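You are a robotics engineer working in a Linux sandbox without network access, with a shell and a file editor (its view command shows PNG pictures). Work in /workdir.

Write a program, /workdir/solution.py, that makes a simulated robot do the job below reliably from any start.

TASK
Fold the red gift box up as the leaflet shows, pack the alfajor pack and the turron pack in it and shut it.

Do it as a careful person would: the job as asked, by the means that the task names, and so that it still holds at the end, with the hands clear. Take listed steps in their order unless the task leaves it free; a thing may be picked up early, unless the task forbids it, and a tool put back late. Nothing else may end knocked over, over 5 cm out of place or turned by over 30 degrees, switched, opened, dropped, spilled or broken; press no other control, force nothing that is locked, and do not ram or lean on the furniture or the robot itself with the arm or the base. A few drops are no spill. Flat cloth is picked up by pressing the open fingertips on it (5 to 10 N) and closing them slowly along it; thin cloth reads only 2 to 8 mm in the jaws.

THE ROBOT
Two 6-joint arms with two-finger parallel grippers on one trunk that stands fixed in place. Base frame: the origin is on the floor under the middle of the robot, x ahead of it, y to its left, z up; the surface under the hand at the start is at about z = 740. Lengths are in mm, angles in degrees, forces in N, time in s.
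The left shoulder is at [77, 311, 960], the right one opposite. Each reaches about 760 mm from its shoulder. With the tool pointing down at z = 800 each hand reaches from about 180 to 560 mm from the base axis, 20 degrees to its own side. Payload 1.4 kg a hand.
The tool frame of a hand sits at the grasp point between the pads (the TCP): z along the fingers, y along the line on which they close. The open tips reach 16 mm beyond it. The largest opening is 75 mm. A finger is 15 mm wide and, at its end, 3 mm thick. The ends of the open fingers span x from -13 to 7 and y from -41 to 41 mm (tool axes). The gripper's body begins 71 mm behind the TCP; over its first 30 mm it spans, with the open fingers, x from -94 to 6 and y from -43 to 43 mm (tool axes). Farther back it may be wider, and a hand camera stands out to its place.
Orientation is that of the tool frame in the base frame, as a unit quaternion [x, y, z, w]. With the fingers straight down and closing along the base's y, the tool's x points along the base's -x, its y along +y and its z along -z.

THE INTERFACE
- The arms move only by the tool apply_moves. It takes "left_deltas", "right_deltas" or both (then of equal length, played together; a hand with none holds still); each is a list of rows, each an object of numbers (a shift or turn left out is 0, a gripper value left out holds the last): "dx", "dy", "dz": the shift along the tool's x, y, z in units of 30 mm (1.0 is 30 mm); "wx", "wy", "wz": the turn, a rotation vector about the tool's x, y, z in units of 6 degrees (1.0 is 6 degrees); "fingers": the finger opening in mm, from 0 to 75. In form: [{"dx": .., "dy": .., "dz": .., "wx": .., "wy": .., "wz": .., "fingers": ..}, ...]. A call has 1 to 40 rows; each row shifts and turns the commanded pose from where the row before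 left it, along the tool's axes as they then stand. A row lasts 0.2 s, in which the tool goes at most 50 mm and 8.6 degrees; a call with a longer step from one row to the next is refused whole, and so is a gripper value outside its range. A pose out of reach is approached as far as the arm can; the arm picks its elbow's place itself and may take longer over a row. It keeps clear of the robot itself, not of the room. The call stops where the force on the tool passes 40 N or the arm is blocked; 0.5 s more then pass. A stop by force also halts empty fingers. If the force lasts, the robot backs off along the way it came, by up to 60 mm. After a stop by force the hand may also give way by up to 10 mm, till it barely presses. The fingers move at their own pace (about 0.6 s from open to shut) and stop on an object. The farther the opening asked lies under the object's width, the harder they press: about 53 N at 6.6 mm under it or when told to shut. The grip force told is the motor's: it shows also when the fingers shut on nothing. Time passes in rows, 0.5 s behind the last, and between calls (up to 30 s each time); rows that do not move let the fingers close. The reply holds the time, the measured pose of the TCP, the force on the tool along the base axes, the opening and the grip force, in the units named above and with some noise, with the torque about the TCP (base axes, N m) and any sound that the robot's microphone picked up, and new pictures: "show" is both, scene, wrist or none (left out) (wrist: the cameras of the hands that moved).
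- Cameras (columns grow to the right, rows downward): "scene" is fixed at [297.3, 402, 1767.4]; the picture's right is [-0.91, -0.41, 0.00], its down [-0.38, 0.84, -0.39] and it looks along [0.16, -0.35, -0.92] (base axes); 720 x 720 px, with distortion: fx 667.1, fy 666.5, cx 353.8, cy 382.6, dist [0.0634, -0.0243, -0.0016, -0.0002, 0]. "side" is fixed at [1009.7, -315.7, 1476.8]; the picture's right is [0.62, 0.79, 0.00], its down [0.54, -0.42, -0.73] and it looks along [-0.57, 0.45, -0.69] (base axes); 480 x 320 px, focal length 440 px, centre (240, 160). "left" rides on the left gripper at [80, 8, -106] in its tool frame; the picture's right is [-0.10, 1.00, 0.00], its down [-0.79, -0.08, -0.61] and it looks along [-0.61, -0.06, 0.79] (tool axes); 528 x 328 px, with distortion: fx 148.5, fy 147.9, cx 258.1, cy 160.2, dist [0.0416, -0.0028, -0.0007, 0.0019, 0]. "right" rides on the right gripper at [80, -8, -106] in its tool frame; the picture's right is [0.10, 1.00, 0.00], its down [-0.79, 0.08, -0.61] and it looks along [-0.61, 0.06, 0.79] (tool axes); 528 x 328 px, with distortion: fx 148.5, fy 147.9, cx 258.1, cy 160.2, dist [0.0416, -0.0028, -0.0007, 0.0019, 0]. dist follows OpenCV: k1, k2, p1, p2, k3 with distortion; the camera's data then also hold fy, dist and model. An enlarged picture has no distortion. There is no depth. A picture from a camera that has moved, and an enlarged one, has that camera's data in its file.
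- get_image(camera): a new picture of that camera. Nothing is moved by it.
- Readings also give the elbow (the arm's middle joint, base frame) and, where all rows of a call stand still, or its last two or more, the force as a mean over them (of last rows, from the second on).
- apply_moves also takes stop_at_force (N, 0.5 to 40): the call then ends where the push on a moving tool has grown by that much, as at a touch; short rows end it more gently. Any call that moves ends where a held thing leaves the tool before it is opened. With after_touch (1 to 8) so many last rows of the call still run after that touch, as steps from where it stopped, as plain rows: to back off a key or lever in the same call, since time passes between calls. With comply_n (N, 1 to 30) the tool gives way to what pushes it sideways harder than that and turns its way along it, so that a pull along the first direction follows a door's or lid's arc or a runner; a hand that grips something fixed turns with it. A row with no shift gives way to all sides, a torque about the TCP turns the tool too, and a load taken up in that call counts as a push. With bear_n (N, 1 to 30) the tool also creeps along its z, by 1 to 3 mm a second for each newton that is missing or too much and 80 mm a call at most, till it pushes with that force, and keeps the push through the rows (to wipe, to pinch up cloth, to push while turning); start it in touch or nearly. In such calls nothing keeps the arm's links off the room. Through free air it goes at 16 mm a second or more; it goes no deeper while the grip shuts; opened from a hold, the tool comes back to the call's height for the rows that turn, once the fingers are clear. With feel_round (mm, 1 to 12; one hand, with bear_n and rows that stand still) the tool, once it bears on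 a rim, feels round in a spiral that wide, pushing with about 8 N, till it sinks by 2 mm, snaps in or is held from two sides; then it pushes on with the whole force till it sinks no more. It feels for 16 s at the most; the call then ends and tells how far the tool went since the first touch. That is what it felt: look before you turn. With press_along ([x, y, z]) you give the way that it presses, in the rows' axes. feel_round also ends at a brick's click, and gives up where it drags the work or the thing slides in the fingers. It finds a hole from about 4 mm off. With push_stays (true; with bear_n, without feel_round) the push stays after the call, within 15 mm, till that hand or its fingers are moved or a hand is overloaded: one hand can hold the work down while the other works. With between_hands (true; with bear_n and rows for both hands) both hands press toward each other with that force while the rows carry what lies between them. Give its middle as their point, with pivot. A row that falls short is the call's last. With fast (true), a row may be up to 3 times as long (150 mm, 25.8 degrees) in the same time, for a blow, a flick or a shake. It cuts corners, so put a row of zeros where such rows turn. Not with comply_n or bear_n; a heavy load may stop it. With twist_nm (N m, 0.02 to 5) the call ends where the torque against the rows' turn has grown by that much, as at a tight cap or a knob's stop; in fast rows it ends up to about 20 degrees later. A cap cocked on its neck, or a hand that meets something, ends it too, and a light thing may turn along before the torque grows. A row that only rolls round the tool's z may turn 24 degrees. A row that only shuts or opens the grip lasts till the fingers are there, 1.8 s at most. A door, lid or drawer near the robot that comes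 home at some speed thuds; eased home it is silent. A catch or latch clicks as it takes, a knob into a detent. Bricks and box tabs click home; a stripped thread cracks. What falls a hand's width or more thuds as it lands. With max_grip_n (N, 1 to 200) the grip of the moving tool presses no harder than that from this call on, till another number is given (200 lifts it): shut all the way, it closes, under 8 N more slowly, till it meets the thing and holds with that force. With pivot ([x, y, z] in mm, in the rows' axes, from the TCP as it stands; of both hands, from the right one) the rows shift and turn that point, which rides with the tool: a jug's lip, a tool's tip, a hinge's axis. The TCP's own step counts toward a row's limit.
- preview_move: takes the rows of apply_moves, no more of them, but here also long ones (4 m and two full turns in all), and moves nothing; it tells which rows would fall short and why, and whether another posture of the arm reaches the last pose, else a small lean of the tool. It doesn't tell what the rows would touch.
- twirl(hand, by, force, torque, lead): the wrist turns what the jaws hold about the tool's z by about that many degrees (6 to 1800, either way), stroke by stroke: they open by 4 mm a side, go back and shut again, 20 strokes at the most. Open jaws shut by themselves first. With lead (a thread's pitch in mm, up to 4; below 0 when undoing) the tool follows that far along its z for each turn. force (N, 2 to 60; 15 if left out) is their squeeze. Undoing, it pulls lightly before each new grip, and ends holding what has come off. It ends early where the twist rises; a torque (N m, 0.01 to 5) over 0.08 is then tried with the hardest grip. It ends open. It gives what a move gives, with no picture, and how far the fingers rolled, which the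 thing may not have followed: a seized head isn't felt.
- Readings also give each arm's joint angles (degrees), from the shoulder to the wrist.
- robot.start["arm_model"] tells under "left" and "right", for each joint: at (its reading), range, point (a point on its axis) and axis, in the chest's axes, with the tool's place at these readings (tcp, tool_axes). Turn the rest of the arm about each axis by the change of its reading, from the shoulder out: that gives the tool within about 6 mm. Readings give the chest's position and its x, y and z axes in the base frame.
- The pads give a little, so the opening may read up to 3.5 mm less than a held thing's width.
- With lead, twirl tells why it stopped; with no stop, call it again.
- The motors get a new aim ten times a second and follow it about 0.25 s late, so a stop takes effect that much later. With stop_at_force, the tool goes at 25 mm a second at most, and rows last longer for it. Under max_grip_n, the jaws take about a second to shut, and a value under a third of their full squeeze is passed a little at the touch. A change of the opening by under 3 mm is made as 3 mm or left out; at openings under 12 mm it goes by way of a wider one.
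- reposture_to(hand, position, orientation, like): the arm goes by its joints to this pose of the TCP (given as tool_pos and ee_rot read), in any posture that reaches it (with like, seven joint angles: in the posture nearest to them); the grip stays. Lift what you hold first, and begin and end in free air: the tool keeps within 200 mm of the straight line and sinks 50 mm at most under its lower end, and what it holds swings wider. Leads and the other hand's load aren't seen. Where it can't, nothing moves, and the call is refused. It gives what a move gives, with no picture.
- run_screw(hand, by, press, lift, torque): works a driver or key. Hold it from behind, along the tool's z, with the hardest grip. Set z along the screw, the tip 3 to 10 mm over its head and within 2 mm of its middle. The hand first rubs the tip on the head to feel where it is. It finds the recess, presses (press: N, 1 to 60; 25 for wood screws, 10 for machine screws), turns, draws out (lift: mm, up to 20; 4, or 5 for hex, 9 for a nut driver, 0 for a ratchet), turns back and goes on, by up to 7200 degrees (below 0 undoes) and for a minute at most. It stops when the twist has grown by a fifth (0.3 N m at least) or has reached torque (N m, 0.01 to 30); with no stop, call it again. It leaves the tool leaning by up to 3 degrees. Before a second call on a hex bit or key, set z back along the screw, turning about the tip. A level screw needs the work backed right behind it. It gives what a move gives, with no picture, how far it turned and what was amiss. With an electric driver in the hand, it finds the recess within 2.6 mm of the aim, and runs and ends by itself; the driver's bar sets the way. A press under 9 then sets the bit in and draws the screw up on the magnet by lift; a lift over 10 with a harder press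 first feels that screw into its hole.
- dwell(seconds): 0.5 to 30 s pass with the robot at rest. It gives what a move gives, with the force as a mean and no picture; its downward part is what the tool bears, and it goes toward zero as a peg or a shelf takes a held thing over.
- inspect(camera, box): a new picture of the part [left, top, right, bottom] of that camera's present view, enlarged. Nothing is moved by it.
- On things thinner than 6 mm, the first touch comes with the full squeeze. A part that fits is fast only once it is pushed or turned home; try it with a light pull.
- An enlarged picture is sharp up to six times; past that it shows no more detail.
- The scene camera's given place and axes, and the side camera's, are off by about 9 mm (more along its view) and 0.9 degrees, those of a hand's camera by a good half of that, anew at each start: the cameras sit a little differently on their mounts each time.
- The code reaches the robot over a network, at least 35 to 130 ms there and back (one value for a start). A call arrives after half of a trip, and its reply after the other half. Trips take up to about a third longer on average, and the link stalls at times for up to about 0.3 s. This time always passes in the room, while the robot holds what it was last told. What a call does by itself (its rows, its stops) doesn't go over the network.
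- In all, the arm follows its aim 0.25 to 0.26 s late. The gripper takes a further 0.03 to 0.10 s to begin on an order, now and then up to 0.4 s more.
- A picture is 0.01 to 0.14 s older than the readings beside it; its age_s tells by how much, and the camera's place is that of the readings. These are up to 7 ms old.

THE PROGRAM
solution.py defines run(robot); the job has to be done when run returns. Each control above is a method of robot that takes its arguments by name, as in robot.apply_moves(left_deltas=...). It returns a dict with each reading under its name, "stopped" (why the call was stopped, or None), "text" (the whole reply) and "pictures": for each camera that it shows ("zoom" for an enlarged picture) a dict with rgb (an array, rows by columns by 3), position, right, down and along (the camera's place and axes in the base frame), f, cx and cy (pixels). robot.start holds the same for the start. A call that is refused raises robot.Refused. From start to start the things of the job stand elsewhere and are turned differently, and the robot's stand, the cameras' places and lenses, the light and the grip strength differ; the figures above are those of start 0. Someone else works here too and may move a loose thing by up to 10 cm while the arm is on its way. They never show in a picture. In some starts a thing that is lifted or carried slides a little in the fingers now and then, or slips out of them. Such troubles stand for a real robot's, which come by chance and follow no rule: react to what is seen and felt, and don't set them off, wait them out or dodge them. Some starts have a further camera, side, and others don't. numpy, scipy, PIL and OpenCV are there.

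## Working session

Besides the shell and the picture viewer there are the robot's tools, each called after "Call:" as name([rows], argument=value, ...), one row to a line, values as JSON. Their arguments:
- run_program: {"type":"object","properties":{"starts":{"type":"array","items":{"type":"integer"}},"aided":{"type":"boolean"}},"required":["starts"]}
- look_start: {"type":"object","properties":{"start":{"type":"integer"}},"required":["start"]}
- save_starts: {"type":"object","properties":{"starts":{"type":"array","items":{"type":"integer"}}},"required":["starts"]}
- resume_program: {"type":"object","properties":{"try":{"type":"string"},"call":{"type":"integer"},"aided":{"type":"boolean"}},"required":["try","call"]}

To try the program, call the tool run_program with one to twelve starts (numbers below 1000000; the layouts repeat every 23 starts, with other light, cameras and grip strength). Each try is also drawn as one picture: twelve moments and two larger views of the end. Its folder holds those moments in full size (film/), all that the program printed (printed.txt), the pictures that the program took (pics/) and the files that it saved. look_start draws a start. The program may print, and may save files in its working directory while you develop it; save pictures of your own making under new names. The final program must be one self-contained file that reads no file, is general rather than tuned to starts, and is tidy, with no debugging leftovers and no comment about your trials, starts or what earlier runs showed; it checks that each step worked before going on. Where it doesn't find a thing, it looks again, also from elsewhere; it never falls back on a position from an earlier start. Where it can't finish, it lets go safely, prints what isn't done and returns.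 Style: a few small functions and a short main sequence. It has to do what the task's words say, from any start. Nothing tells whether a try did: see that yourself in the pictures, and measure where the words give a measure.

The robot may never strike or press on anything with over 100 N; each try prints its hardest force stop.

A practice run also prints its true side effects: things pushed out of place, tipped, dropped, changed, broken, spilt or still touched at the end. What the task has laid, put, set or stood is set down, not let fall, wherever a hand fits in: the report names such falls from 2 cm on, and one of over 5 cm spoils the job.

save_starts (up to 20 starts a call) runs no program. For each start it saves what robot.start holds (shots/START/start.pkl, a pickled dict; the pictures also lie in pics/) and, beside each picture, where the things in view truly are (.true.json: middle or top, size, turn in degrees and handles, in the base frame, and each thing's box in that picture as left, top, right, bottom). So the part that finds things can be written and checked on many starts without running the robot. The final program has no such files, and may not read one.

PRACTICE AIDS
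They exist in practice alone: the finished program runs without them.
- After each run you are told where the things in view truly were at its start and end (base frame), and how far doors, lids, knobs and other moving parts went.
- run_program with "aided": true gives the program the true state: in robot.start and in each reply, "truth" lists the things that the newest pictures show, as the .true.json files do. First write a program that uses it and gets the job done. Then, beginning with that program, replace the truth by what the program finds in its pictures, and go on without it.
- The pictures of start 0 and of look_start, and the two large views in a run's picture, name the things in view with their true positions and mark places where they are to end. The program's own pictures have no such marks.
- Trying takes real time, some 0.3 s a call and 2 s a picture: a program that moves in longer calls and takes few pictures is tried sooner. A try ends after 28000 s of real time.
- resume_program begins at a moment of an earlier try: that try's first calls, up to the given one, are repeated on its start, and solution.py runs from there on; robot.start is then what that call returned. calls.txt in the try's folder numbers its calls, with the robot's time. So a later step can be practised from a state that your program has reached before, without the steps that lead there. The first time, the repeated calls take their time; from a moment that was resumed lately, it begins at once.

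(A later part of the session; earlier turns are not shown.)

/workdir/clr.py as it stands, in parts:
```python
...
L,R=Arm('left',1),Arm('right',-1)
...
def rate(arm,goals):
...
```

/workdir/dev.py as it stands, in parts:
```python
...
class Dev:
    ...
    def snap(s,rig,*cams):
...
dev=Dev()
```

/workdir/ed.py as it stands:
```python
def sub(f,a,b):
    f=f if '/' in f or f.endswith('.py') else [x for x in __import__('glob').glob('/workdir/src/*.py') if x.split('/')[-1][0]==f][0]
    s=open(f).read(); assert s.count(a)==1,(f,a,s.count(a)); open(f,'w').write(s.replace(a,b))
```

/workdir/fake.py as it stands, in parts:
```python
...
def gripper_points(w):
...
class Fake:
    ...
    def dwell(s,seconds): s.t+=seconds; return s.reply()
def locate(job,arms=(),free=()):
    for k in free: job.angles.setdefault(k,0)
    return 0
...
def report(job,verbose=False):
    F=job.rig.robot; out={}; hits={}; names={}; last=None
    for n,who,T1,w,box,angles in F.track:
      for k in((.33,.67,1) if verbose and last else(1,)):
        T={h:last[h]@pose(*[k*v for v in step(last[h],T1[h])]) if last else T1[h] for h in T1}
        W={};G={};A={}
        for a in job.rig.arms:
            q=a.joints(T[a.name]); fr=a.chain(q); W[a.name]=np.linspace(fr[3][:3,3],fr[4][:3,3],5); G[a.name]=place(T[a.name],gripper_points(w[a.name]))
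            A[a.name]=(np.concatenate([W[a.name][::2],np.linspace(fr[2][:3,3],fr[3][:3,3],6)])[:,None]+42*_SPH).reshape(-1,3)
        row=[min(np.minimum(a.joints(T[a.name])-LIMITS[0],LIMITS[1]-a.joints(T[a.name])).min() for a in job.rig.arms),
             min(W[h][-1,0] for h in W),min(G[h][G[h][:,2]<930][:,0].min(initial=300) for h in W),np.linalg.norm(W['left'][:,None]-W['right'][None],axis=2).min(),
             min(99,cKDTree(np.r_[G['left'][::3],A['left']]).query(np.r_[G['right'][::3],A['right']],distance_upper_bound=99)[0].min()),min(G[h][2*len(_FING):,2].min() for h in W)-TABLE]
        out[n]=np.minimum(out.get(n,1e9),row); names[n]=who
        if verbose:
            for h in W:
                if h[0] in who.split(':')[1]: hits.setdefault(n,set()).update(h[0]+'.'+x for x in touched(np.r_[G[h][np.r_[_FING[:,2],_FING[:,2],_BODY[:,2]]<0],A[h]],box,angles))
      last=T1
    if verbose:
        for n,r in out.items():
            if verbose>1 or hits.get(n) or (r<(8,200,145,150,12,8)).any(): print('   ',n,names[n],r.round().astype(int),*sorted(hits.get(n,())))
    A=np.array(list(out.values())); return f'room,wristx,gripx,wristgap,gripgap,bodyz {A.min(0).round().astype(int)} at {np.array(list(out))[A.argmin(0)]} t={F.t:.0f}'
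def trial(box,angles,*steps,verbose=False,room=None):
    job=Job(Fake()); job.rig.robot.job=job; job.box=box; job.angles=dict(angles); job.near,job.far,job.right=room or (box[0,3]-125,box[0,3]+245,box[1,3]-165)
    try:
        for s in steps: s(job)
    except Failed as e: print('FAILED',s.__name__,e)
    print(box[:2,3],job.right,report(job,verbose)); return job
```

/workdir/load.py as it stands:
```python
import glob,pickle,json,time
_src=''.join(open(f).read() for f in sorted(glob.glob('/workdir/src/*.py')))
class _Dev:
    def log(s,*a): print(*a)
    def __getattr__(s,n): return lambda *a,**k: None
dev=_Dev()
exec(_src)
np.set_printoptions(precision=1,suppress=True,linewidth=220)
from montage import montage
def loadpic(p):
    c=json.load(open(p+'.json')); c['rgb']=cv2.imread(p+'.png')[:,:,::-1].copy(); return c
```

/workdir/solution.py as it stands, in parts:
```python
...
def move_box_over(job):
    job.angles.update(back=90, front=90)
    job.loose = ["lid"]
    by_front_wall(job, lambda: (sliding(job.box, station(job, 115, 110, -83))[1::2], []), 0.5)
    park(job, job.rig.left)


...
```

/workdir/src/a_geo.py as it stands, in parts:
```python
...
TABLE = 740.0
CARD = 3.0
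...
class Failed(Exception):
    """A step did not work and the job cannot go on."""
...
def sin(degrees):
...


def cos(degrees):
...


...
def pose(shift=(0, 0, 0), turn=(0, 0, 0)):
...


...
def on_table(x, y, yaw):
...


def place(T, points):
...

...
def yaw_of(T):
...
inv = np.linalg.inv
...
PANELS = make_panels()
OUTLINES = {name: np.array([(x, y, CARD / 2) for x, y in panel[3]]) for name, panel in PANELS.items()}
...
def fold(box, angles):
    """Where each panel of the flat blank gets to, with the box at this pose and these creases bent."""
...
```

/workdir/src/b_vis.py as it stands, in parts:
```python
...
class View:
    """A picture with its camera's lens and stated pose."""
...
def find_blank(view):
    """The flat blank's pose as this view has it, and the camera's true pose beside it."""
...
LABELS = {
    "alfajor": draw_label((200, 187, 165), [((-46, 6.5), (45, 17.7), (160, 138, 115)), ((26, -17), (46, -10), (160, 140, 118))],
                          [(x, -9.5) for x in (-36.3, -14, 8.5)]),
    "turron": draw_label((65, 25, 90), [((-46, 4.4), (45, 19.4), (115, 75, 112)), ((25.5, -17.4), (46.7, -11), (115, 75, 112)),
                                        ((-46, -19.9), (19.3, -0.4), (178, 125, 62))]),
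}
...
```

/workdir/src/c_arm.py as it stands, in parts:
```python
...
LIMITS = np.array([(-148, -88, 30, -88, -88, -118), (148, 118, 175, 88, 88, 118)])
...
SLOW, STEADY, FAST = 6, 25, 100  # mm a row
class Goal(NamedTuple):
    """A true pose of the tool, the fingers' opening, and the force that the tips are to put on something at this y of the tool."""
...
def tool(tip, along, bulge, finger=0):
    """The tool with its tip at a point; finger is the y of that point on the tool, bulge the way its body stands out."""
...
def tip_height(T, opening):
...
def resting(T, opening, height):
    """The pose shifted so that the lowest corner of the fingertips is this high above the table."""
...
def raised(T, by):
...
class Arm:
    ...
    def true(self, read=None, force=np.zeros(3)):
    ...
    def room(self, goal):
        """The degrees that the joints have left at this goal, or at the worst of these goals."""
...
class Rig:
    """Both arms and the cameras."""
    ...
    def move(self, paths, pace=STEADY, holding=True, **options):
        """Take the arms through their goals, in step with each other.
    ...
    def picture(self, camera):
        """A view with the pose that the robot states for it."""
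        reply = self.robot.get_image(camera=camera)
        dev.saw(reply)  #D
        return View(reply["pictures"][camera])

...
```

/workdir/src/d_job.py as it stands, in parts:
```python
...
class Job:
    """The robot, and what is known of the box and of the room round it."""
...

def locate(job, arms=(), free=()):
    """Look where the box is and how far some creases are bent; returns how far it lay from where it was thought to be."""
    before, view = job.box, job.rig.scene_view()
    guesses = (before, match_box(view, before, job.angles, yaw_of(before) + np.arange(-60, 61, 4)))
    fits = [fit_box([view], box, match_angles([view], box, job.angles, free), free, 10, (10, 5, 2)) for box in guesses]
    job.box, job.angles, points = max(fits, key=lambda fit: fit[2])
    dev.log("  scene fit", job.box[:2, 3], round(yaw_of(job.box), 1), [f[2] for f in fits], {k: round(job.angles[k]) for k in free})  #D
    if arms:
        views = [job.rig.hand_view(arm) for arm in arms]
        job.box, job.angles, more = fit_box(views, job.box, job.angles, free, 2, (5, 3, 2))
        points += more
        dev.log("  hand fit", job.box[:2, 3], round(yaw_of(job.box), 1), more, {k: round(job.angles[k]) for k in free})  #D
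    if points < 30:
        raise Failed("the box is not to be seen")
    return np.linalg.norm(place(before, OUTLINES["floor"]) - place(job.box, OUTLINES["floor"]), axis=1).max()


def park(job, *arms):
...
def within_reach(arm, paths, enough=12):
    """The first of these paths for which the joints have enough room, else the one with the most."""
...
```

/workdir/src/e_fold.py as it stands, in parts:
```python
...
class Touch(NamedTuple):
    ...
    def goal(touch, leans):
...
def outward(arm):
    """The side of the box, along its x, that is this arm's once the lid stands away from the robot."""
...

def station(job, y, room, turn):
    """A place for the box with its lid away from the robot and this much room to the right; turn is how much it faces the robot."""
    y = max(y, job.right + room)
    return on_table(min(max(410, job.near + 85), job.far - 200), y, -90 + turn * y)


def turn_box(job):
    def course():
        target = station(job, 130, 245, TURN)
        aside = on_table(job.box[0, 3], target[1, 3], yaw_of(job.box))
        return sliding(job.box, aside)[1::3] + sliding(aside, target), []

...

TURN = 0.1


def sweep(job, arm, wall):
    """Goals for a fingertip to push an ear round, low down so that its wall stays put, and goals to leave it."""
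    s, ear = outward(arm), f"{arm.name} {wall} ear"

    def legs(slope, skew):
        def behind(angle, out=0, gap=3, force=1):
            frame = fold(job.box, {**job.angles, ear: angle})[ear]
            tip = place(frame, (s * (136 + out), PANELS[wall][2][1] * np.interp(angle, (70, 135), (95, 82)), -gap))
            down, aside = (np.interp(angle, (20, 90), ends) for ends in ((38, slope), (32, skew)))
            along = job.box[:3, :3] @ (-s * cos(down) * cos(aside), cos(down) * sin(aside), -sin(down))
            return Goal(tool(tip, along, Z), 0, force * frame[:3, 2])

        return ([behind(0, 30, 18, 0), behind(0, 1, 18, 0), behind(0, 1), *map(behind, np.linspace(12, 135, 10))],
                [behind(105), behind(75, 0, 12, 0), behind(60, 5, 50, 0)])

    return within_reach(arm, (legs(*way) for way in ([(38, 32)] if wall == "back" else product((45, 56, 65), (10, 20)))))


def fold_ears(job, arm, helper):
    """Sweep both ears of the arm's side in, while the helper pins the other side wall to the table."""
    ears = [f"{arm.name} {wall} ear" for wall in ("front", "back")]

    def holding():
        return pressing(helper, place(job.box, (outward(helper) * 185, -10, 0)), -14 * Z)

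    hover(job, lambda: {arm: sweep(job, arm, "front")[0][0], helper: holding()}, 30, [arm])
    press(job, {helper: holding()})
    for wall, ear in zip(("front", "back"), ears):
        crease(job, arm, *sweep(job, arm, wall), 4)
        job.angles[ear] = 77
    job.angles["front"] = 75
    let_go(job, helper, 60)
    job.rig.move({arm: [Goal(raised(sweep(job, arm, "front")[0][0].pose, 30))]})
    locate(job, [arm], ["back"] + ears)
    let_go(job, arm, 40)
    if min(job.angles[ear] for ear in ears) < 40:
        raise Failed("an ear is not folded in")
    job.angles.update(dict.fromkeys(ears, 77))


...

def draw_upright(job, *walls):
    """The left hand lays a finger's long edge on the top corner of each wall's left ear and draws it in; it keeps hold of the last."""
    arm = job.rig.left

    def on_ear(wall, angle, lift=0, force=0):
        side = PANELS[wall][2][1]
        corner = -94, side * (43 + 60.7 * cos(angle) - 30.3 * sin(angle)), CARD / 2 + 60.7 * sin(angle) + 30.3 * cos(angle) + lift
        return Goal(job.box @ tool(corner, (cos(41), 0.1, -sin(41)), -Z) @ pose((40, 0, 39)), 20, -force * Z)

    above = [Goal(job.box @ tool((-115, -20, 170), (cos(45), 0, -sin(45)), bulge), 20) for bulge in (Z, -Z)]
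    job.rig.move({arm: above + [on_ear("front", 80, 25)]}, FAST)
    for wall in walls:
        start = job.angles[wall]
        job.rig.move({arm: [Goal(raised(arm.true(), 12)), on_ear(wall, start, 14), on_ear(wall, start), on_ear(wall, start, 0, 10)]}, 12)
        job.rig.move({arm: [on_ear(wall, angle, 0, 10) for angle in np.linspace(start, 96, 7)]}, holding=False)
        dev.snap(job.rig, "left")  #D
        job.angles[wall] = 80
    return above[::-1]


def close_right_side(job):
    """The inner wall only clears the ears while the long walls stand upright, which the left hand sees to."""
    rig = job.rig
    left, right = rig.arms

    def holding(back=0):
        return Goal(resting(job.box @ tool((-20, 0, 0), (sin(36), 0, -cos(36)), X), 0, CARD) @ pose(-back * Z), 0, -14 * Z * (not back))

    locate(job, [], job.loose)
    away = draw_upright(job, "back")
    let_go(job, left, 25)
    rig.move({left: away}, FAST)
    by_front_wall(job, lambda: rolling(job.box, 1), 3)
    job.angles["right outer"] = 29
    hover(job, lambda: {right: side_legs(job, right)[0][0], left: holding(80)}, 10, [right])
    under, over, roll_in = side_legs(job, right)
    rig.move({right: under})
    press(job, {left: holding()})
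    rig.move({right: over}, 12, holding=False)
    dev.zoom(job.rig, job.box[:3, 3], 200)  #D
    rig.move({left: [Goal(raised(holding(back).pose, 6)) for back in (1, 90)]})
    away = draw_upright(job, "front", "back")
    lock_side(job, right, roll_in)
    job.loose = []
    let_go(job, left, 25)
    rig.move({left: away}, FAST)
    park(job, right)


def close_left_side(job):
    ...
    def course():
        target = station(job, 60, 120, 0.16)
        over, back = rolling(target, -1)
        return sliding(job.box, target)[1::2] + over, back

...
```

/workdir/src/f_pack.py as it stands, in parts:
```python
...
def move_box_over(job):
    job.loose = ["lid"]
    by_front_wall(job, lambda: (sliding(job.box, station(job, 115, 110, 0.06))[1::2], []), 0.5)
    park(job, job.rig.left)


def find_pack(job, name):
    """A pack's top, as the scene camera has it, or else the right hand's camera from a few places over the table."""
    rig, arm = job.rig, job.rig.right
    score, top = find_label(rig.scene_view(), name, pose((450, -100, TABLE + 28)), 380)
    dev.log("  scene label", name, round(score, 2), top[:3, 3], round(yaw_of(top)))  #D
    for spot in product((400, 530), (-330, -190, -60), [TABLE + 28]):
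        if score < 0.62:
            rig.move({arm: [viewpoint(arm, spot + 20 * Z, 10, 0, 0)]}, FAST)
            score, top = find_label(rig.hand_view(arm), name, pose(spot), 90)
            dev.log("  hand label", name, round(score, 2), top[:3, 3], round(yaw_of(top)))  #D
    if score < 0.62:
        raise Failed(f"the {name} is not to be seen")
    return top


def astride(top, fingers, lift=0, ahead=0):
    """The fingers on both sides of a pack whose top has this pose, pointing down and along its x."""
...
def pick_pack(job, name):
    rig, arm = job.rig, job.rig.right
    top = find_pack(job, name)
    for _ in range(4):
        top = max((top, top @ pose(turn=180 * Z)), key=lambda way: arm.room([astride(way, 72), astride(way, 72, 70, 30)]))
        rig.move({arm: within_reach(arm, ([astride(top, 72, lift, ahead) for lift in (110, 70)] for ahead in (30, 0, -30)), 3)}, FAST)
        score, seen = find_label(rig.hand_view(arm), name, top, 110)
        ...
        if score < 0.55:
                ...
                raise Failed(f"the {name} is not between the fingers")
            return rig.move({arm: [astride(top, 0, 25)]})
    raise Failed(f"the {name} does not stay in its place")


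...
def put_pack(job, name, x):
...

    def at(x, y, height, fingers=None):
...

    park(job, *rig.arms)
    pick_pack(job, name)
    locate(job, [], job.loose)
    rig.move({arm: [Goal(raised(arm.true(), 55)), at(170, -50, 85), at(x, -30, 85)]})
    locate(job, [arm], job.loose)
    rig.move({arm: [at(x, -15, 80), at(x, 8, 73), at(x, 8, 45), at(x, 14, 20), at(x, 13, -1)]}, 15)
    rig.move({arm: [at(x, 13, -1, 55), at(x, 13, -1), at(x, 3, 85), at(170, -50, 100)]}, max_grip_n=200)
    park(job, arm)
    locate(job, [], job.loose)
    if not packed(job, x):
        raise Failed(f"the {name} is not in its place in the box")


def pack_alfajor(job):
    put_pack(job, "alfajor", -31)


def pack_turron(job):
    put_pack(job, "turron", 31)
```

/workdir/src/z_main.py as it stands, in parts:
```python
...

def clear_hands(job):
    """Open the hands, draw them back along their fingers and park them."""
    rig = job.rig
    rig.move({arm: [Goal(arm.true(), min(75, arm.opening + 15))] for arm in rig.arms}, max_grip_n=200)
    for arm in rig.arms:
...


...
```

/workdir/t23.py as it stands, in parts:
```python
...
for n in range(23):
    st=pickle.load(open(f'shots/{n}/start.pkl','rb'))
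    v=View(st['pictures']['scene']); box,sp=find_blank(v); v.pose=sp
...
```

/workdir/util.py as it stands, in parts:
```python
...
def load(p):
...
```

```bash
cd /workdir; cat > t25.py <<'E'
exec(open('clr.py').read())
EAR=OUTLINES['left front ear'][:,:2].astype(np.float32)
zs=np.arange(16,-60,-1.5)
F=np.array([(x,sg*np.interp(-z,(-16,10,50),(2.5,7.5,27)),z) for z in zs for x in np.linspace(np.interp(-z,(-16,35,50),(-5,-50,-95)),7,int(6+(16-z)/2)) for sg in(-1,1)])
def T_(box,wall,ang,down,aside,r=47,h=36,bulge=Z):
    fr=fold(box,{'front':wall,'left front ear':ang})['left front ear']
    return fr,tool(place(fr,(-90-r,-59-h,-3)),box[:3,:3]@(cos(down)*cos(aside),cos(down)*sin(aside),-sin(down)),bulge)
def contact(fr,T):
    q=place(inv(fr)@T,F); ok=np.array([cv2.pointPolygonTest(EAR,(float(a),float(b)),False)>=0 for a,b,_ in q]); q=q[ok]; p=q[q[:,2].argmax()]
    return -p[0]-90,-p[1]-59,p[2]
if __name__=='__main__':
  for down in(30,38,45,52,58,65):
    print(down,*[f'{a}:'+'/'.join(f'{v:.0f}' for v in contact(*T_(np.eye(4),79,0,down,a))) for a in(0,10,20,30,40,50)],sep='  ')
  for x in(410,450):
   for y in(130,200,260):
    for yaw in(-100,-90,-80,-70):
        box=on_table(x,y,yaw); out=[]
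        for down in(38,45,52,58):
            def ok(a):
                T=T_(box,79,0,down,a)[1]; T2=T_(box,79,0,down,a,77)[1]
                return min(rate(L,[Goal(T),Goal(raised(T2,30))]),(place(T2,gripper_points(0))[:,0].min()-150)/2)
            out.append(f'{down}:'+' '.join(f'{ok(a):3.0f}' for a in(10,20,30,40)))
        print(x,y,yaw,*out,sep='  | ')
E
python3 t25.py
```

```text
30  0:49/50/4  10:48/50/4  20:49/50/3  30:49/50/3  40:49/48/2  50:50/48/2
38  0:48/50/4  10:46/51/4  20:47/49/4  30:47/49/4  40:48/49/4  50:49/50/4
45  0:44/53/5  10:46/51/5  20:45/51/5  30:46/51/5  40:47/51/5  50:48/49/5
52  0:41/54/5  10:42/52/6  20:43/52/6  30:44/52/7  40:46/50/7  50:47/50/7
58  0:39/56/6  10:40/53/7  20:41/53/8  30:43/53/8  40:44/51/8  50:46/51/9
65  0:36/56/6  10:37/56/8  20:38/56/10  30:40/54/10  40:42/53/11  50:44/52/11
410  | 130  | -100  | 38: -5   8  23  32  | 45:  3  15  29  34  | 52:  9  21  34  36  | 58: 14  26  37  38
410  | 130  | -90  | 38:  7  22  25  17  | 45: 15  28  27  21  | 52: 21  34  29  25  | 58: 26  36  32  28
410  | 130  | -80  | 38: 23  14   6  -1  | 45: 27  19  12   6  | 52: 29  23  18   9  | 58: 30  26  20  11
410  | 130  | -70  | 38:  2  -6  -7 -15  | 45:  7   0  -6 -13  | 52: 12   5  -4 -11  | 58: 16   8  -1  -8
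410  | 200  | -100  | 38:-17  -7   5  20  | 45:-10   0  12  26  | 52: -4   7  18  31  | 58:  1  11  23  35
410  | 200  | -90  | 38: -9   3  17  20  | 45: -1  10  24  26  | 52:  5  17  29  32  | 58: 11  22  34  34
410  | 200  | -80  | 38:  1  14   6  -1  | 45: 10  19  12   6  | 52: 17  24  18   9  | 58: 22  29  20  11
410  | 200  | -70  | 38:  2  -6 -13 -19  | 45:  7   0  -6 -13  | 52: 12   5  -4 -11  | 58: 16   8  -1  -8
410  | 260  | -100  | 38:-25 -16  -6   7  | 45:-19  -9   1  14  | 52:-13  -3   8  19  | 58: -9   1  12  24
410  | 260  | -90  | 38:-18  -9   3  18  | 45:-12  -1  11  24  | 52: -5   5  17  29  | 58:  0  10  22  33
410  | 260  | -80  | 38:-11   1   6  -1  | 45: -3   9  12   6  | 52:  4  15  18   9  | 58: 10  21  20  11
410  | 260  | -70  | 38: -1  -6 -13 -19  | 45:  7   0  -6 -13  | 52: 12   5  -4 -11  | 58: 16   8  -1  -8
450  | 130  | -100  | 38: -2  12  27  37  | 45:  5  18  32  43  | 52: 11  23  36  46  | 58: 16  27  39  48
450  | 130  | -90  | 38: 11  27  34  26  | 45: 18  32  36  29  | 52: 24  37  39  34  | 58: 28  40  42  38
450  | 130  | -80  | 38: 28  27  19  13  | 45: 34  29  23  18  | 52: 38  32  28  24  | 58: 40  35  32  29
450  | 130  | -70  | 38: 21  13   7   1  | 45: 23  18  13   7  | 52: 27  22  16   9  | 58: 30  27  19  12
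450  | 200  | -100  | 38:-14  -3  11  26  | 45: -7   4  17  31  | 52: -1  10  22  35  | 58:  4  14  26  38
450  | 200  | -90  | 38: -4   9  24  36  | 45:  3  15  29  38  | 52:  9  21  34  40  | 58: 14  25  37  43
450  | 200  | -80  | 38:  8  23  26  19  | 45: 15  29  31  25  | 52: 22  34  34  29  | 58: 26  38  36  31
450  | 200  | -70  | 38: 22  14   7   1  | 45: 27  20  14   7  | 52: 32  25  16   9  | 58: 34  28  19  12
450  | 260  | -100  | 38:-22 -12   0  13  | 45:-15  -5   6  19  | 52:-10   1  12  24  | 58: -5   5  16  28
450  | 260  | -90  | 38:-14  -3  10  26  | 45: -7   4  17  31  | 52: -1  10  22  35  | 58:  4  15  26  38
450  | 260  | -80  | 38: -4   9  23  19  | 45:  3  15  29  26  | 52:  9  21  34  29  | 58: 14  26  38  31
450  | 260  | -70  | 38:  8  14   7   1  | 45: 15  20  14   7  | 52: 22  25  16   9  | 58: 27  28  19  12
```

```bash
cd /workdir; python3 - <<'E'
from ed import sub
s=open('src/e_fold.py').read()
a=s.index('def sweep('); b=s.index('def fold_ears')
s=s[:a]+'''def sweep(job, arm, wall):
    """Goals for a fingertip to push an ear round by its far end, so that its wall stays put, and goals to leave it."""
    s, ear = outward(arm), f"{arm.name} {wall} ear"

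    def legs(slopes, skews):
        def behind(angle, out=0, gap=3, force=1):
            frame = fold(job.box, {**job.angles, ear: angle})[ear]
            tip = place(frame, (s * (np.interp(angle, (10, 50), (138, 134)) + out), PANELS[wall][2][1] * np.interp(angle, (70, 135), (95, 82)), -gap))
            slope, skew = np.interp(angle, (20, 90), slopes), np.interp(angle, (20, 110), skews)
            return Goal(tool(tip, job.box[:3, :3] @ (-s * cos(slope) * cos(skew), cos(slope) * sin(skew), -sin(slope)), Z), 0, force * frame[:3, 2])

        return ([behind(0, 20, 20, 0), behind(0, 0, 20, 0), behind(0), *map(behind, np.linspace(12, 135, 10))],
                [behind(105), behind(75, 0, 12, 0), behind(60, 5, 50, 0)])

    if wall == "back":
        return within_reach(arm, (legs((38, 38), (skew, skew)) for skew in (32, 42)), 6)
    return within_reach(arm, (legs((45, slope), (first, last)) for last, slope, first in product((10, 20), (45, 56, 66), (10, 20, 30))))


'''+s[b:]
open('src/e_fold.py','w').write(s)
s=open('fake.py').read()
s=s.replace("    A=np.array(list(out.values())); return","    if not out: return ''\n    A=np.array(list(out.values())); return")
s=s.replace("""    except Failed as e: print('FAILED',s.__name__,e)
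    print(box[:2,3],job.right,report(job,verbose)); return job""","""    except Failed as e: job.fail=f'FAILED {s.__name__} {e}'
    job.rep=report(job,verbose>0 and verbose)
    if verbose>=0: print(box[:2,3],job.right,job.rep,job.fail)
    return job""").replace("job.box=box; job.angles","job.fail=''; job.box=box; job.angles")
s=s.replace("f'room,wristx,gripx,wristgap,gripgap,bodyz {A.min(0).round().astype(int)} at","f'{A.min(0).round().astype(int)} at")
open('fake.py','w').write(s)
E
nproc; cat > t26.py <<'E'
exec(open('fake.py').read())
import sys
from multiprocessing import Pool
A={'back':77,'front':79,**eval(sys.argv[3] if len(sys.argv)>3 else '{}')}
def f(c):
    x,y,yaw=c; j=trial(on_table(x,y,yaw),A,*eval(sys.argv[2]+','),verbose=-1,room=(300,700,y-245)); return f'{c} {j.rep} {j.fail[:60]}'
print('room,wristx,gripx,wristgap,gripgap,bodyz')
with Pool(4) as p: print('\n'.join(p.map(f,eval(sys.argv[1]))))
E
export OMP_NUM_THREADS=1; time python3 t26.py "list(product((410,450),(130,200,260),(-90,-83,-76)))" "fold_left_ears,fold_right_ears";  python3 t26.py "list(product((410,450),(130,200,260),(-90,-83,-76)))" "close_right_side"
```

```text
2
room,wristx,gripx,wristgap,gripgap,bodyz
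(410, 130, -90) [ 12 259 221 330  99  28] at [21 21  1  6  1  6] t=58 
(410, 130, -83) [ 12 259 195 338  99  28] at [21 21  1  6  1  6] t=59 
(410, 130, -76) [ 12 246 174 341  99  28] at [21  9  1 16  1  6] t=59 
(410, 200, -90) [ 12 259 175 343  99  28] at [21 21  1  4  1  6] t=59 
(410, 200, -83) [ 12 258 164 349  99  28] at [21 10  1  4  1  6] t=59 
(410, 200, -76) [ 12 246 156 351  99  28] at [21  9  1 16  1  6] t=59 
(410, 260, -90) [  9 259 173 331  99  28] at [ 9 21  1  4  1  6] t=60 
(410, 260, -83) [ 12 244 149 335  99  28] at [21 10  1  4  1  6] t=59 
(410, 260, -76) [ 12 218 139 359  99  28] at [ 5  9  1 16  1  6] t=59 
(450, 130, -90) [ 12 259 253 340  99  28] at [21 21  1  4  1  6] t=58 
(450, 130, -83) [ 12 259 221 346  99  28] at [21 21  1  4  1  6] t=59 
(450, 130, -76) [ 12 259 200 341  99  28] at [21 21  1 16  1 16] t=59 
(450, 200, -90) [ 12 259 217 355  99  28] at [21 21  1  4  1  6] t=60 
(450, 200, -83) [ 12 259 196 355  99  28] at [21 21  1 16  1  6] t=59 
(450, 200, -76) [ 12 259 188 350  99  28] at [21 21  1 16  1  6] t=59 
(450, 260, -90) [ 12 259 205 343  99  28] at [21 21  1  4  1  6] t=60 
(450, 260, -83) [ 12 259 181 362  99  28] at [21 21  1 16  1  6] t=60 
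(450, 260, -76) [ 12 259 172 349  99  28] at [21 21  1 16  1  6] t=60 
room,wristx,gripx,wristgap,gripgap,bodyz
(410, 130, -90) [ 12 259 227 248  35  10] at [25  1  9 14 15 11] t=63 
(410, 130, -83) [ 12 246 217 249  35  10] at [25  9  9 14 15 11] t=63 
(410, 130, -76) [  2 230 207 250  35   9] at [17  9  9 15 15 12] t=63 
(410, 200, -90) [  2 259 227 247  35  10] at [ 1  1  9 14 15 11] t=63 
(410, 200, -83) [ 11 247 219 247  35  10] at [ 5  9  9 14 15 11] t=63 
(410, 200, -76) [ 12 230 207 248  35  10] at [ 1  9  9 14 15 11] t=63 
(410, 260, -90)  FAILED close_right_side the left hand cannot reach [390. 386
(410, 260, -83)  FAILED close_right_side the left hand cannot reach [375. 382
(410, 260, -76) [  6 238 210 247  35  10] at [24  9  9 14 15 12] t=64 
(450, 130, -90) [ 12 259 267 247  35  10] at [25  1  9 14 15 11] t=63 
(450, 130, -83) [ 12 259 257 249  35  10] at [ 1 25  9 14 15 11] t=63 
(450, 130, -76) [  2 259 247 250  35   9] at [17  1  9 15 15 11] t=63 
(450, 200, -90) [  5 259 267 247  35  10] at [25  1  9 14 15 11] t=63 
(450, 200, -83) [ 12 259 257 247  35  10] at [ 1 25  9 14 15 11] t=63 
(450, 200, -76) [ 12 259 247 248  35  10] at [ 1  1  9 14 15 11] t=64 
(450, 260, -90)  FAILED close_right_side the left hand cannot reach [430. 386
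(450, 260, -83) [  2 259 259 248  35  10] at [16  1  9 14 15 12] t=64 
(450, 260, -76) [  7 259 250 247  35   9] at [25  1  9 14 15 12] t=63 
real	0m8.104s
user	0m14.370s
sys	0m0.186s
```

```bash
cd /workdir; python3 - <<'E'
from ed import sub
s=open('src/e_fold.py').read()
a=s.index('def draw_upright('); b=s.index('def close_right_side')
s=s[:a]+'''def draw_upright(job, *walls):
    """The left hand lays a finger's long edge on the top corner of each wall's left ear and draws it in; it keeps hold of the last.

    Returns the goals by which the hand can leave.
    """
    arm = job.rig.left

    def legs(skew):
        def on_ear(wall, angle, lift=0, force=0):
            side = PANELS[wall][2][1]
            corner = -94, side * (43 + 60.7 * cos(angle) - 30.3 * sin(angle)), CARD / 2 + 60.7 * sin(angle) + 30.3 * cos(angle) + lift
            return Goal(job.box @ tool(corner, (cos(41), skew, -sin(41)), -Z) @ pose((40, 0, 39)), 20, -force * Z)

        def draw(wall, start):
            return [on_ear(wall, start, 14), on_ear(wall, start), *(on_ear(wall, angle, 0, 10) for angle in np.linspace(start, 96, 8))]

        above = [Goal(job.box @ tool((-115, -20, 170), (cos(45), skew, -sin(45)), bulge), 20) for bulge in (Z, -Z)]
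        return [above + [on_ear("front", 80, 25)], *(draw(wall, job.angles[wall]) for wall in walls)]

    above, *draws = within_reach(arm, map(legs, (0.1, 0.2, 0, 0.3, -0.1)), 6)
    job.rig.move({arm: above}, FAST)
    for wall, draw in zip(walls, draws):
        job.rig.move({arm: [Goal(raised(arm.true(), 12)), *draw]}, 12, holding=False)
        dev.snap(job.rig, "left")  #D
        job.angles[wall] = 80
    return above[1::-1]


'''+s[b:]
open('src/e_fold.py','w').write(s)
sub('e','''def station(job, y, room, turn):
    """A place for the box with its lid away from the robot and this much room to the right; turn is how much it faces the robot."""
    y = max(y, job.right + room)
    return on_table(min(max(410, job.near + 85), job.far - 200), y, -90 + turn * y)
''','''def station(job, y, room, yaw):
    """A place for the box with its lid away from the robot and this much room to the right; moved to the left, it turns to the robot."""
    further = max(0, job.right + room - y)
    return on_table(min(435, job.far - 215), y + further, yaw + further / 14)
''')
sub('e','station(job, 130, 245, TURN)','station(job, 130, 245, -85)')
sub('e','''TURN = 0.1


''','')
sub('e','station(job, 60, 120, 0.16)','station(job, 60, 120, YAW2)')
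sub('f','station(job, 115, 110, 0.06)','station(job, 115, 110, -83)')
E
export OMP_NUM_THREADS=1; python3 t26.py "list(product((405,435),(130,200,260),(-92,-83,-74)))" "close_right_side"
cat > t27.py <<'E'
exec(open('fake.py').read())
A={'back':89,'front':89,'left front ear':77,'left back ear':77,**{f'right {p}':90 for p in('front ear','back ear','outer','top','inner')}}
for far in(620,700):
  for right,y0,w0 in((-130,130,-85),(-20,225,-78),(20,265,-75)):
    for YAW2 in(-92,-86,-80,-74):
        print(far,YAW2,end=' '); trial(on_table(435,y0,w0),A,close_left_side,room=(300,far,right))
E
python3 t27.py
```

```text
room,wristx,gripx,wristgap,gripgap,bodyz
(405, 130, -92) [ 12 259 224 247  35  10] at [22  1  8 13 14 10] t=61 
(405, 130, -83) [ 12 241 212 249  35  10] at [ 1  8  8 13 14 10] t=61 
(405, 130, -74) [ 10 220 199 250  35   9] at [ 8  8  8 14 14 10] t=61 
(405, 200, -92) [  9 258 222 248  35  10] at [ 1  8  8 13 14 11] t=62 
(405, 200, -83) [ 12 242 214 247  35  10] at [ 1  8  8 13 14 10] t=62 
(405, 200, -74) [ 12 220 199 249  35  10] at [ 1  8  8 13 14 10] t=62 
(405, 260, -92) [  6 253 221 249  35  10] at [14  8  8 13 14 10] t=62 
(405, 260, -83) [  7 242 214 248  35  10] at [15  8  8 13 14 10] t=62 
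(405, 260, -74) [ 12 231 199 247  35  10] at [22  8  8 13 14 10] t=62 
(435, 130, -92) [ 12 259 254 247  35  10] at [22 22  8 13 14 10] t=62 
(435, 130, -83) [ 12 259 242 249  35  10] at [22  1  8 13 14 10] t=62 
(435, 130, -74) [  6 250 229 250  35   9] at [ 8  8  8 14 14 11] t=61 
(435, 200, -92) [ 11 259 252 248  35  10] at [21  1  8 13 14 10] t=62 
(435, 200, -83) [ 12 259 242 247  35  10] at [ 1 22  8 13 14 10] t=61 
(435, 200, -74) [ 12 250 229 248  35  10] at [22  8  8 13 14 10] t=62 
(435, 260, -92) [  2 259 251 249  35  10] at [19  1  8 13 14 10] t=59 FAILED close_right_side the right hand cannot reach [445. 17
(435, 260, -83) [ 10 259 244 248  35  10] at [ 1  1  8 13 14 10] t=62 
(435, 260, -74) [ 12 259 229 247  35   9] at [ 8  1  8 13 14 10] t=62 
620 -92 [435. 130.] -130 [ 12 259 216 178  83   7] at [ 1 11  7 10  8  6] t=35 
620 -86 [435. 130.] -130 [ 11 259 215 178  82   9] at [ 7  1  6 10  8  6] t=36 
620 -80 [435. 130.] -130 [ 12 259 184 179  82   9] at [ 1 11  6 10  8  6] t=36 
620 -74 [435. 130.] -130 [ 11 259 161 179  81  10] at [ 7 14  5 13  8  6] t=39 
620 -92 [435. 225.] -20 [ 11 259 221 178  82   7] at [ 7 11  6 10  8  6] t=36 
620 -86 [435. 225.] -20 [ 11 259 193 178  82   7] at [ 7  1  5 10  8  6] t=36 
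620 -80 [435. 225.] -20 [ 11 259 170 179  82   9] at [ 7 11  5 10  8  6] t=37 
620 -74 [435. 225.] -20 [  9 225 142 179  81   9] at [ 7  6  6 12  8  6] t=40 
620 -92 [435. 265.] 20 [  9 259 217 178  82   9] at [ 7 11  5 10  8  6] t=36 
620 -86 [435. 265.] 20 [ 12 259 180 178  82   7] at [ 7  1  5 10  8  6] t=36 
620 -80 [435. 265.] 20 [  9 259 162 179  82  10] at [ 7 11  5 10  8  6] t=37 
620 -74 [435. 265.] 20 [  8 225 134 179  81  10] at [ 7  5  5 12  8  6] t=40 
700 -92 [435. 130.] -130 [ 12 259 245 178  82   7] at [11 11  6 10  8  6] t=35 
700 -86 [435. 130.] -130 [ 11 259 245 178  82   9] at [ 7  1  5 10  8  6] t=36 
700 -80 [435. 130.] -130 [ 12 259 214 179  82   9] at [11 11  6 10  8  6] t=36 
700 -74 [435. 130.] -130 [ 12 259 191 179  81  10] at [ 7 11  5  8  8  6] t=36 
700 -92 [435. 225.] -20 [ 12 259 250 178  82   7] at [ 1 11  6 10  8  6] t=36 
700 -86 [435. 225.] -20 [ 12 259 223 178  82   7] at [11 11  5 10  8  6] t=36 
700 -80 [435. 225.] -20 [ 12 259 200 179  82   9] at [11 11  6 10  8  6] t=37 
700 -74 [435. 225.] -20 [ 12 255 172 179  81   9] at [11  5  5  8  8  6] t=37 
700 -92 [435. 265.] 20 [  9 259 239 178  82   7] at [ 7 11  5 10  8  6] t=36 
700 -86 [435. 265.] 20 [ 12 259 210 179  82   7] at [11 11  6 10  8  6] t=36 
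700 -80 [435. 265.] 20 [ 10 259 186 179  82   9] at [ 7 11  5 10  8  6] t=37 
700 -74 [435. 265.] 20 [ 12 238 160 179  81   9] at [1 5 5 8 8 6] t=37 
```

```bash
cd /workdir; python3 - <<'E'
from ed import sub
sub('e','station(job, 60, 120, YAW2)','station(job, 60, 120, -85)')
sub('e','''def station(job, y, room, yaw):''','''def station(job, y, room):''')
sub('e','yaw + further / 14)','further / 14 - 85)')
sub('e','station(job, 60, 120, -85)','station(job, 60, 120)')
sub('e','station(job, 130, 245, -85)','station(job, 130, 245)')
sub('f','station(job, 115, 110, -83)','station(job, 115, 110)')
sub('f','''            return rig.move({arm: [astride(top, 0, 25)]})
''','''            return top
''')
s=open('src/f_pack.py').read()
a=s.index('    park(job, *rig.arms)\n    pick_pack'); b=s.index('def pack_alfajor')
s=s[:a]+'''    park(job, *rig.arms)
    top = pick_pack(job, name)
    try:
        rig.move({arm: [astride(top, 0, 25)]})
        locate(job, [], job.loose)
        rig.move({arm: [Goal(raised(arm.true(), 55)), at(170, -50, 85), at(x, -30, 85)]})
        locate(job, [arm], job.loose)
        rig.move({arm: [at(x, -15, 80), at(x, 8, 73), at(x, 8, 45), at(x, 14, 20), at(x, 13, -1)]}, 15)
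    except (Failed, rig.robot.Refused):
        if arm.opening > 40:
            rig.move({arm: [Goal(raised(arm.true(), 85 - tip_height(arm.true(), 0))), astride(top, 0, 80), astride(top, 0, 10), astride(top, 0)]})
        raise
    rig.move({arm: [at(x, 13, -1, 55), at(x, 13, -1), at(x, 3, 85), at(170, -50, 100)]}, holding=False, max_grip_n=200)
    park(job, arm)
    locate(job, [], job.loose)
    if not packed(job, x):
        raise Failed(f"the {name} is not in its place in the box")


'''+s[b:]
open('src/f_pack.py','w').write(s)
sub('d','''def locate(job, arms=(), free=()):''','''def locate(job, arms=(), free=(), turn=60):''')
sub('d','np.arange(-60, 61, 4)','np.arange(-turn, turn + 1, 4)')
sub('z','''            clear_hands(job)
''','''            clear_hands(job)
            if job.box is not None:
                locate(job, [], job.loose, 180)
''')
E
cat > t28.py <<'E'
exec(open('fake.py').read())
import sys,os
from multiprocessing import Pool
ROOM={0:(260,760,-128),1:(192,690,-180),2:(296,740,-100),3:(236,724,-24),4:(284,720,-10),5:(224,688,-120),6:(272,752,-252),7:(348,868,-152),8:(296,756,-216),9:(268,760,-110),10:(236,724,-70),11:(176,664,-112),12:(292,712,-124),13:(168,652,-228),14:(240,672,-136),15:(244,700,5),16:(304,780,-152),17:(188,655,-260),18:(280,736,-148),19:(236,696,-170),20:(244,744,-192),21:(336,792,-64),22:(152,620,-144)}
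if not os.path.exists('packs.pkl'):
    P={}
    for n in range(23):
        st=pickle.load(open(f'shots/{n}/start.pkl','rb')); v=View(st['pictures']['scene']); box,v.pose=find_blank(v)
        P[n]=box,{k:find_label(v,k,pose((450,-100,TABLE+28)),380) for k in LABELS}
    pickle.dump(P,open('packs.pkl','wb'))
P=pickle.load(open('packs.pkl','rb'))
class V: pass
Rig.scene_view=lambda s:None; Rig.hand_view=lambda s,a:None
packed=lambda *a:True
STEPS=eval(sys.argv[2]) if len(sys.argv)>2 else (lay_out,loosen_front,loosen_flap,raise_back_wall,raise_front_wall,turn_box,fold_left_ears,fold_right_ears,close_right_side,close_left_side,move_box_over,pack_alfajor,pack_turron,fold_flap,fold_wings,lead_wings_in,shut_lid)
Fake.hold=lambda s,h: 48 if s.pack else min(s.w[h],66)
def f(n):
    global find_label
    box,packs=P[n]
    good=[p for s,p in packs.values() if s>0.6] or [pose((430,-200,768),30*Z)]
    def find_label(view,name,near,reach): return 1,(packs[name][1] if packs[name][0]>0.6 else good[0])
    job=Job(Fake()); F=job.rig.robot; F.job=job; job.box=box; job.near,job.far,job.right=ROOM[n]; out=[]
    for s in STEPS:
        F.track=[]; F.pack='pack' in s.__name__; F.held=48 if F.pack else 2
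        try: s(job)
        except Failed as e: out.append(f'FAILED {s.__name__} {e}'); break
        r=report(job); v=np.array(r[1:r.index(']')].split(),int) if r else np.full(6,999)
        if (v<(5,215,150,145,12,6)).any(): out.append(f'{s.__name__} {r[:r.index(" at")]}')
    return f'{n} t={F.t:.0f} '+'; '.join(out)
with Pool(2) as p: print('\n'.join(p.map(f,eval(sys.argv[1]))))
E
sed -i 's/def locate(job,arms=(),free=()):/def locate(job,arms=(),free=(),turn=0):/; s/if kw.get(.max_grip_n.,200)>15 else/if kw.get("max_grip_n",200)>15 or kw.get("max_grip_n")==3 else/' fake.py; export OMP_NUM_THREADS=1; time python3 t28.py "range(23)"
```

```text
0 t=387 fold_wings [  4 289 284 150  58  71]
1 t=395 fold_wings [  4 289 284 150  58  71]
2 t=394 raise_back_wall [  6 316 242 277  73   3]; fold_wings [  4 289 284 150  58  71]
3 t=389 raise_back_wall [  4 300 197 276  73   2]; fold_wings [  4 289 284 150  58  71]
4 t=386 raise_back_wall [  5 309 206 278  73   0]; fold_wings [  4 289 284 150  58  71]
5 t=388 fold_wings [  4 289 284 150  58  71]
6 t=397 fold_wings [  4 289 284 150  58  71]
7 t=269 loosen_front [ 10 259 289 381  99   4]; raise_back_wall [ 13 317 271 276  73   2]; FAILED pack_alfajor the right hand cannot reach [ 580. -255.  871.]
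8 t=387 raise_back_wall [ 12 316 233 271  72   4]; fold_wings [  4 289 284 150  58  71]
9 t=386 raise_back_wall [ 12 316 212 271  73   5]; fold_wings [  4 289 284 150  58  71]
10 t=384 raise_back_wall [ 13 315 212 271  73   5]; fold_wings [  4 289 284 150  58  71]
11 t=392 raise_back_wall [ 13 315 212 271  73   5]; fold_wings [  4 289 284 150  58  71]
12 t=391 raise_back_wall [ 12 316 229 271  72   5]; fold_wings [  4 289 284 150  58  71]
13 t=388 fold_wings [  4 289 284 150  58  71]
14 t=389 fold_wings [  4 289 284 150  58  71]
15 t=388 raise_back_wall [  6 294 191 282  73   0]; fold_wings [  4 289 284 150  58  71]
16 t=388 raise_back_wall [ 11 317 241 271  72   4]; fold_wings [  4 289 284 150  58  71]
17 t=389 fold_wings [  4 289 284 150  58  71]
18 t=396 raise_back_wall [ 13 315 217 271  73   5]; fold_wings [  4 289 284 150  58  71]
19 t=387 fold_wings [  4 289 284 150  58  71]
20 t=395 fold_wings [  4 289 284 150  58  71]
21 t=398 loosen_flap [  7 259 300 766  99   4]; raise_back_wall [  9 322 259 277  71   1]; fold_wings [  4 289 284 150  58  71]
22 t=385 
real	2m6.519s
user	3m6.289s
sys	0m1.496s
```

```bash
cd /workdir; cat > t29.py <<'E'
exec(open('clr.py').read())
for x,y in((409,155),(473,90)):
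    trial(on_table(x,y,10),{'front':26,'flap':26},raise_back_wall,verbose=2)
trial(on_table(473,90,10),{},loosen_front,loosen_flap,verbose=1)
P=pickle.load(open('packs.pkl','rb'))
for n,(b,d) in P.items():
    for k,(s,top) in d.items():
        if s>.6:
            r=[[round(R.room(astride(w,72,l,a))) for l,a in((0,0),(30,0),(70,-30),(70,30),(110,30))] for w in(top,top@pose(turn=180*Z))]; r=max(r)
            if min(r)<10: print(n,k,top[:2,3],round(yaw_of(top)),r)
E
python3 t29.py
```

```text
    1 raise_back_wall/hover:lr [  5 272 221 593  99  77]
    2 raise_back_wall/press/press:r [  9 354 221 594  99  33]
    3 raise_back_wall/press/press:r [  9 354 221 597  99   0] r.RFear r.floor r.front
    4 raise_back_wall:l [ 10 354 221 568  99   0]
    5 raise_back_wall/crease:l [ 17 359 226 278  99   0]
    6 raise_back_wall/crease:l [ 15 362 300 285  99   0]
    7 raise_back_wall:l [ 12 309 206 457  99   0] l.flap
    8 raise_back_wall/crease:l [ 12 326 222 291  73   0]
    9 raise_back_wall/crease:l [ 31 358 231 298  75   0]
    10 raise_back_wall/let_go:r [ 30 358 231 489  99   3] r.floor r.front
[409. 155.] -10.0 [  5 272 206 278  73   0] at [1 1 7 5 8 3] t=36 
    1 raise_back_wall/hover:lr [ 14 277 271 598  99  76]
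    2 raise_back_wall/press/press:r [ 35 395 271 598  99  32]
    3 raise_back_wall/press/press:r [ 35 395 271 601  99   2] r.floor r.front
    4 raise_back_wall:l [ 35 395 271 572  99   2]
    5 raise_back_wall/crease:l [ 27 394 276 276  99   2]
    6 raise_back_wall/crease:l [ 29 393 300 284  99   2]
    7 raise_back_wall:l [ 13 395 286 459  99   2]
    8 raise_back_wall/crease:l [ 14 428 300 292  73   2]
    9 raise_back_wall/crease:l [ 41 422 295 298  76   2]
    10 raise_back_wall/let_go:r [ 40 422 295 490  99   4] r.floor r.front
[473.  90.] -75.0 [ 13 277 271 276  73   2] at [7 1 4 5 8 4] t=36 
    5 loosen_front/pinch_up:l [ 12 259 300 569  99  52] l.floor l.front
    6 loosen_front/pinch_up:l [ 12 259 300 573  99  51] l.floor l.front
    7 loosen_front/pinch_up:l [ 12 259 289 597  99   4] l.back l.floor l.front
    8 loosen_front/pinch_up:l [ 12 259 289 730  99   4] l.back l.floor
    15 loosen_flap/pinch_up:l [ 12 259 288 764  99   9] l.lid
    16 loosen_flap/pinch_up:l [ 12 259 300 755  99   9] l.lid
[473.  90.] -75.0 [ 10 259 285 553  99   4] at [ 2  1 14  2  1  7] t=27 
7 alfajor [ 575.7 -236.8] 103 [12, 9, -12, 6, -90]
11 turron [ 329.6 -209.5] 104 [14, 14, 7, 21, 21]
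```

```bash
cd /workdir; export OMP_NUM_THREADS=1; python3 - <<'E'
from ed import sub
sub('c','''        """The degrees that the joints have left at this goal, or at the worst of these goals."""''','''        """The degrees that the joints have left, or the millimetres that the hand has, at this goal or the worst of these goals."""''')
sub('c','''        return np.nan_to_num(np.minimum(joints - LIMITS[0], LIMITS[1] - joints).min(), nan=-90)''','''        clear = place(goal.pose, HAND)[:, 2].min() - TABLE + 4
        return np.nan_to_num(np.min([*joints - LIMITS[0], *LIMITS[1] - joints, clear]), nan=-90)''')
sub('c','''SLOW, STEADY''','''HAND = [*product((-95, 7), (-47, 47), [-60]), *product([101], (-21, 21), (-106, -134))]  # the corners of the gripper's body and camera
SLOW, STEADY''')
sub('f','''        rig.move({arm: within_reach(arm, ([astride(top, 72, lift, ahead) for lift in (110, 70)] for ahead in (30, 0, -30)), 3)}, FAST)''',
'''        rig.move({arm: within_reach(arm, ([astride(top, 72, lift, ahead) for lift in (high, 65)] for high in (110, 65) for ahead in (30, 0)), 3)}, FAST)''')
sub('f','astride(way, 72, 70, 30)','astride(way, 72, 65, 30)')
sub('f','''[Goal(raised(arm.true(), 55)), at(170''','''[at(170''')
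sub('f','''[astride(top, 0, 25)]''','''[astride(top, 0, 40)]''')
sub('f','''[Goal(raised(arm.true(), 85 - tip_height(arm.true(), 0))), astride(top, 0, 80), astride(top, 0, 10), astride(top, 0)]''','''[Goal(resting(arm.true(), 0, 95)), astride(top, 0, 40), astride(top, 0, 5), astride(top, 0)]''')
E
python3 t29.py | grep -E "^\[|pinch"; python3 t28.py "[4,6,7,11,15,21]"
```

```text
Traceback (most recent call last):
  File "<stdin>", line 5, in <module>
  File "/workdir/ed.py", line 3, in sub
    s=open(f).read(); assert s.count(a)==1,(f,a,s.count(a)); open(f,'w').write(s.replace(a,b))
                             ^^^^^^^^^^^^^
AssertionError: ('/workdir/src/c_arm.py', 'SLOW, STEADY', 2)
Traceback (most recent call last):
  File "/workdir/t29.py", line 3, in <module>
    trial(on_table(x,y,10),{'front':26,'flap':26},raise_back_wall,verbose=2)
    ~~~~~^^^^^^^^^^^^^^^^^^^^^^^^^^^^^^^^^^^^^^^^^^^^^^^^^^^^^^^^^^^^^^^^^^^
  File "<string>", line 82, in trial
  File "<string>", line 846, in raise_back_wall
  File "<string>", line 768, in hover
  File "<string>", line 846, in <lambda>
  File "<string>", line 833, in holding
  File "<string>", line 755, in across
  File "<string>", line 584, in within_reach
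  File "<string>", line 443, in room
  File "<string>", line 443, in room
  File "<string>", line 445, in room
NameError: name 'HAND' is not defined
multiprocessing.pool.RemoteTraceback: 
"""
Traceback (most recent call last):
  File "/workdir/t28.py", line 25, in f
    try: s(job)
         ~^^^^^
  File "<string>", line 718, in lay_out
  File "<string>", line 707, in slide_blank
  File "<string>", line 492, in move
  File "<string>", line 492, in <genexpr>
  File "<string>", line 459, in row_count
  File "<string>", line 450, in rows
  File "<string>", line 445, in room
NameError: name 'HAND' is not defined
"""

The above exception was the direct cause of the following exception:

Traceback (most recent call last):
  File "/workdir/t28.py", line 30, in <module>
    with Pool(2) as p: print('\n'.join(p.map(f,eval(sys.argv[1]))))
                                       ~~~~~^^^^^^^^^^^^^^^^^^^^^
NameError: name 'HAND' is not defined
```

```bash
cd /workdir; export OMP_NUM_THREADS=1; python3 - <<'E'
from ed import sub
sub('c','''SLOW, STEADY, FAST = 6''','''HAND = [*product((-95, 7), (-47, 47), [-60]), *product([101], (-21, 21), (-106, -134))]  # the corners of the gripper's body and camera
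SLOW, STEADY, FAST = 6''')
sub('f','''        rig.move({arm: within_reach(arm, ([astride(top, 72, lift, ahead) for lift in (110, 70)] for ahead in (30, 0, -30)), 3)}, FAST)''',
'''        rig.move({arm: within_reach(arm, ([astride(top, 72, lift, ahead) for lift in (high, 65)] for high in (110, 65) for ahead in (30, 0)), 3)}, FAST)''')
sub('f','astride(way, 72, 70, 30)','astride(way, 72, 65, 30)')
sub('f','''[Goal(raised(arm.true(), 55)), at(170''','''[at(170''')
sub('f','''[astride(top, 0, 25)]''','''[astride(top, 0, 40)]''')
sub('f','''[Goal(raised(arm.true(), 85 - tip_height(arm.true(), 0))), astride(top, 0, 80), astride(top, 0, 10), astride(top, 0)]''','''[Goal(resting(arm.true(), 0, 95)), astride(top, 0, 40), astride(top, 0, 5), astride(top, 0)]''')
E
sed -i 's/for x,y in((409,155),(473,90))/for x,y in((409,155),(473,90),(400,90))/' t29.py; python3 t29.py | grep -E "^\[|pinch"; python3 t28.py "[4,6,7,11,15,21]"
```

```text
[409. 155.] -10.0 [  5 272 206 278  73   0] at [1 1 7 5 8 3] t=36 
[473.  90.] -75.0 [ 13 277 271 276  73   2] at [7 1 4 5 8 4] t=36 
[400.  90.] -75.0 [ 12 272 212 271  73   6] at [1 1 2 5 8 4] t=36 
    5 loosen_front/pinch_up:l [ 12 259 300 569  99  52] l.floor l.front
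    6 loosen_front/pinch_up:l [ 12 259 300 573  99  51] l.floor l.front
    7 loosen_front/pinch_up:l [ 12 259 289 597  99   4] l.back l.floor l.front
    8 loosen_front/pinch_up:l [ 12 259 289 730  99   4] l.back l.floor
    15 loosen_flap/pinch_up:l [ 12 259 288 764  99   9] l.lid
    16 loosen_flap/pinch_up:l [ 12 259 300 755  99   9] l.lid
[473.  90.] -75.0 [ 10 259 285 553  99   4] at [ 2  1 14  2  1  7] t=27 
4 t=384 raise_back_wall [  5 309 206 278  73   0]; fold_wings [  4 289 284 150  58  71]
6 t=396 fold_wings [  4 289 284 150  58  71]
7 t=387 loosen_front [ 10 259 289 381  99   4]; raise_back_wall [ 13 317 271 276  73   2]; fold_wings [  4 289 284 150  58  71]
11 t=391 raise_back_wall [ 13 315 212 271  73   5]; fold_wings [  4 289 284 150  58  71]
15 t=387 raise_back_wall [  6 294 191 282  73   0]; fold_wings [  4 289 284 150  58  71]
21 t=397 loosen_flap [  7 259 300 766  99   4]; raise_back_wall [  9 322 259 277  71   1]; fold_wings [  4 289 284 150  58  71]
```

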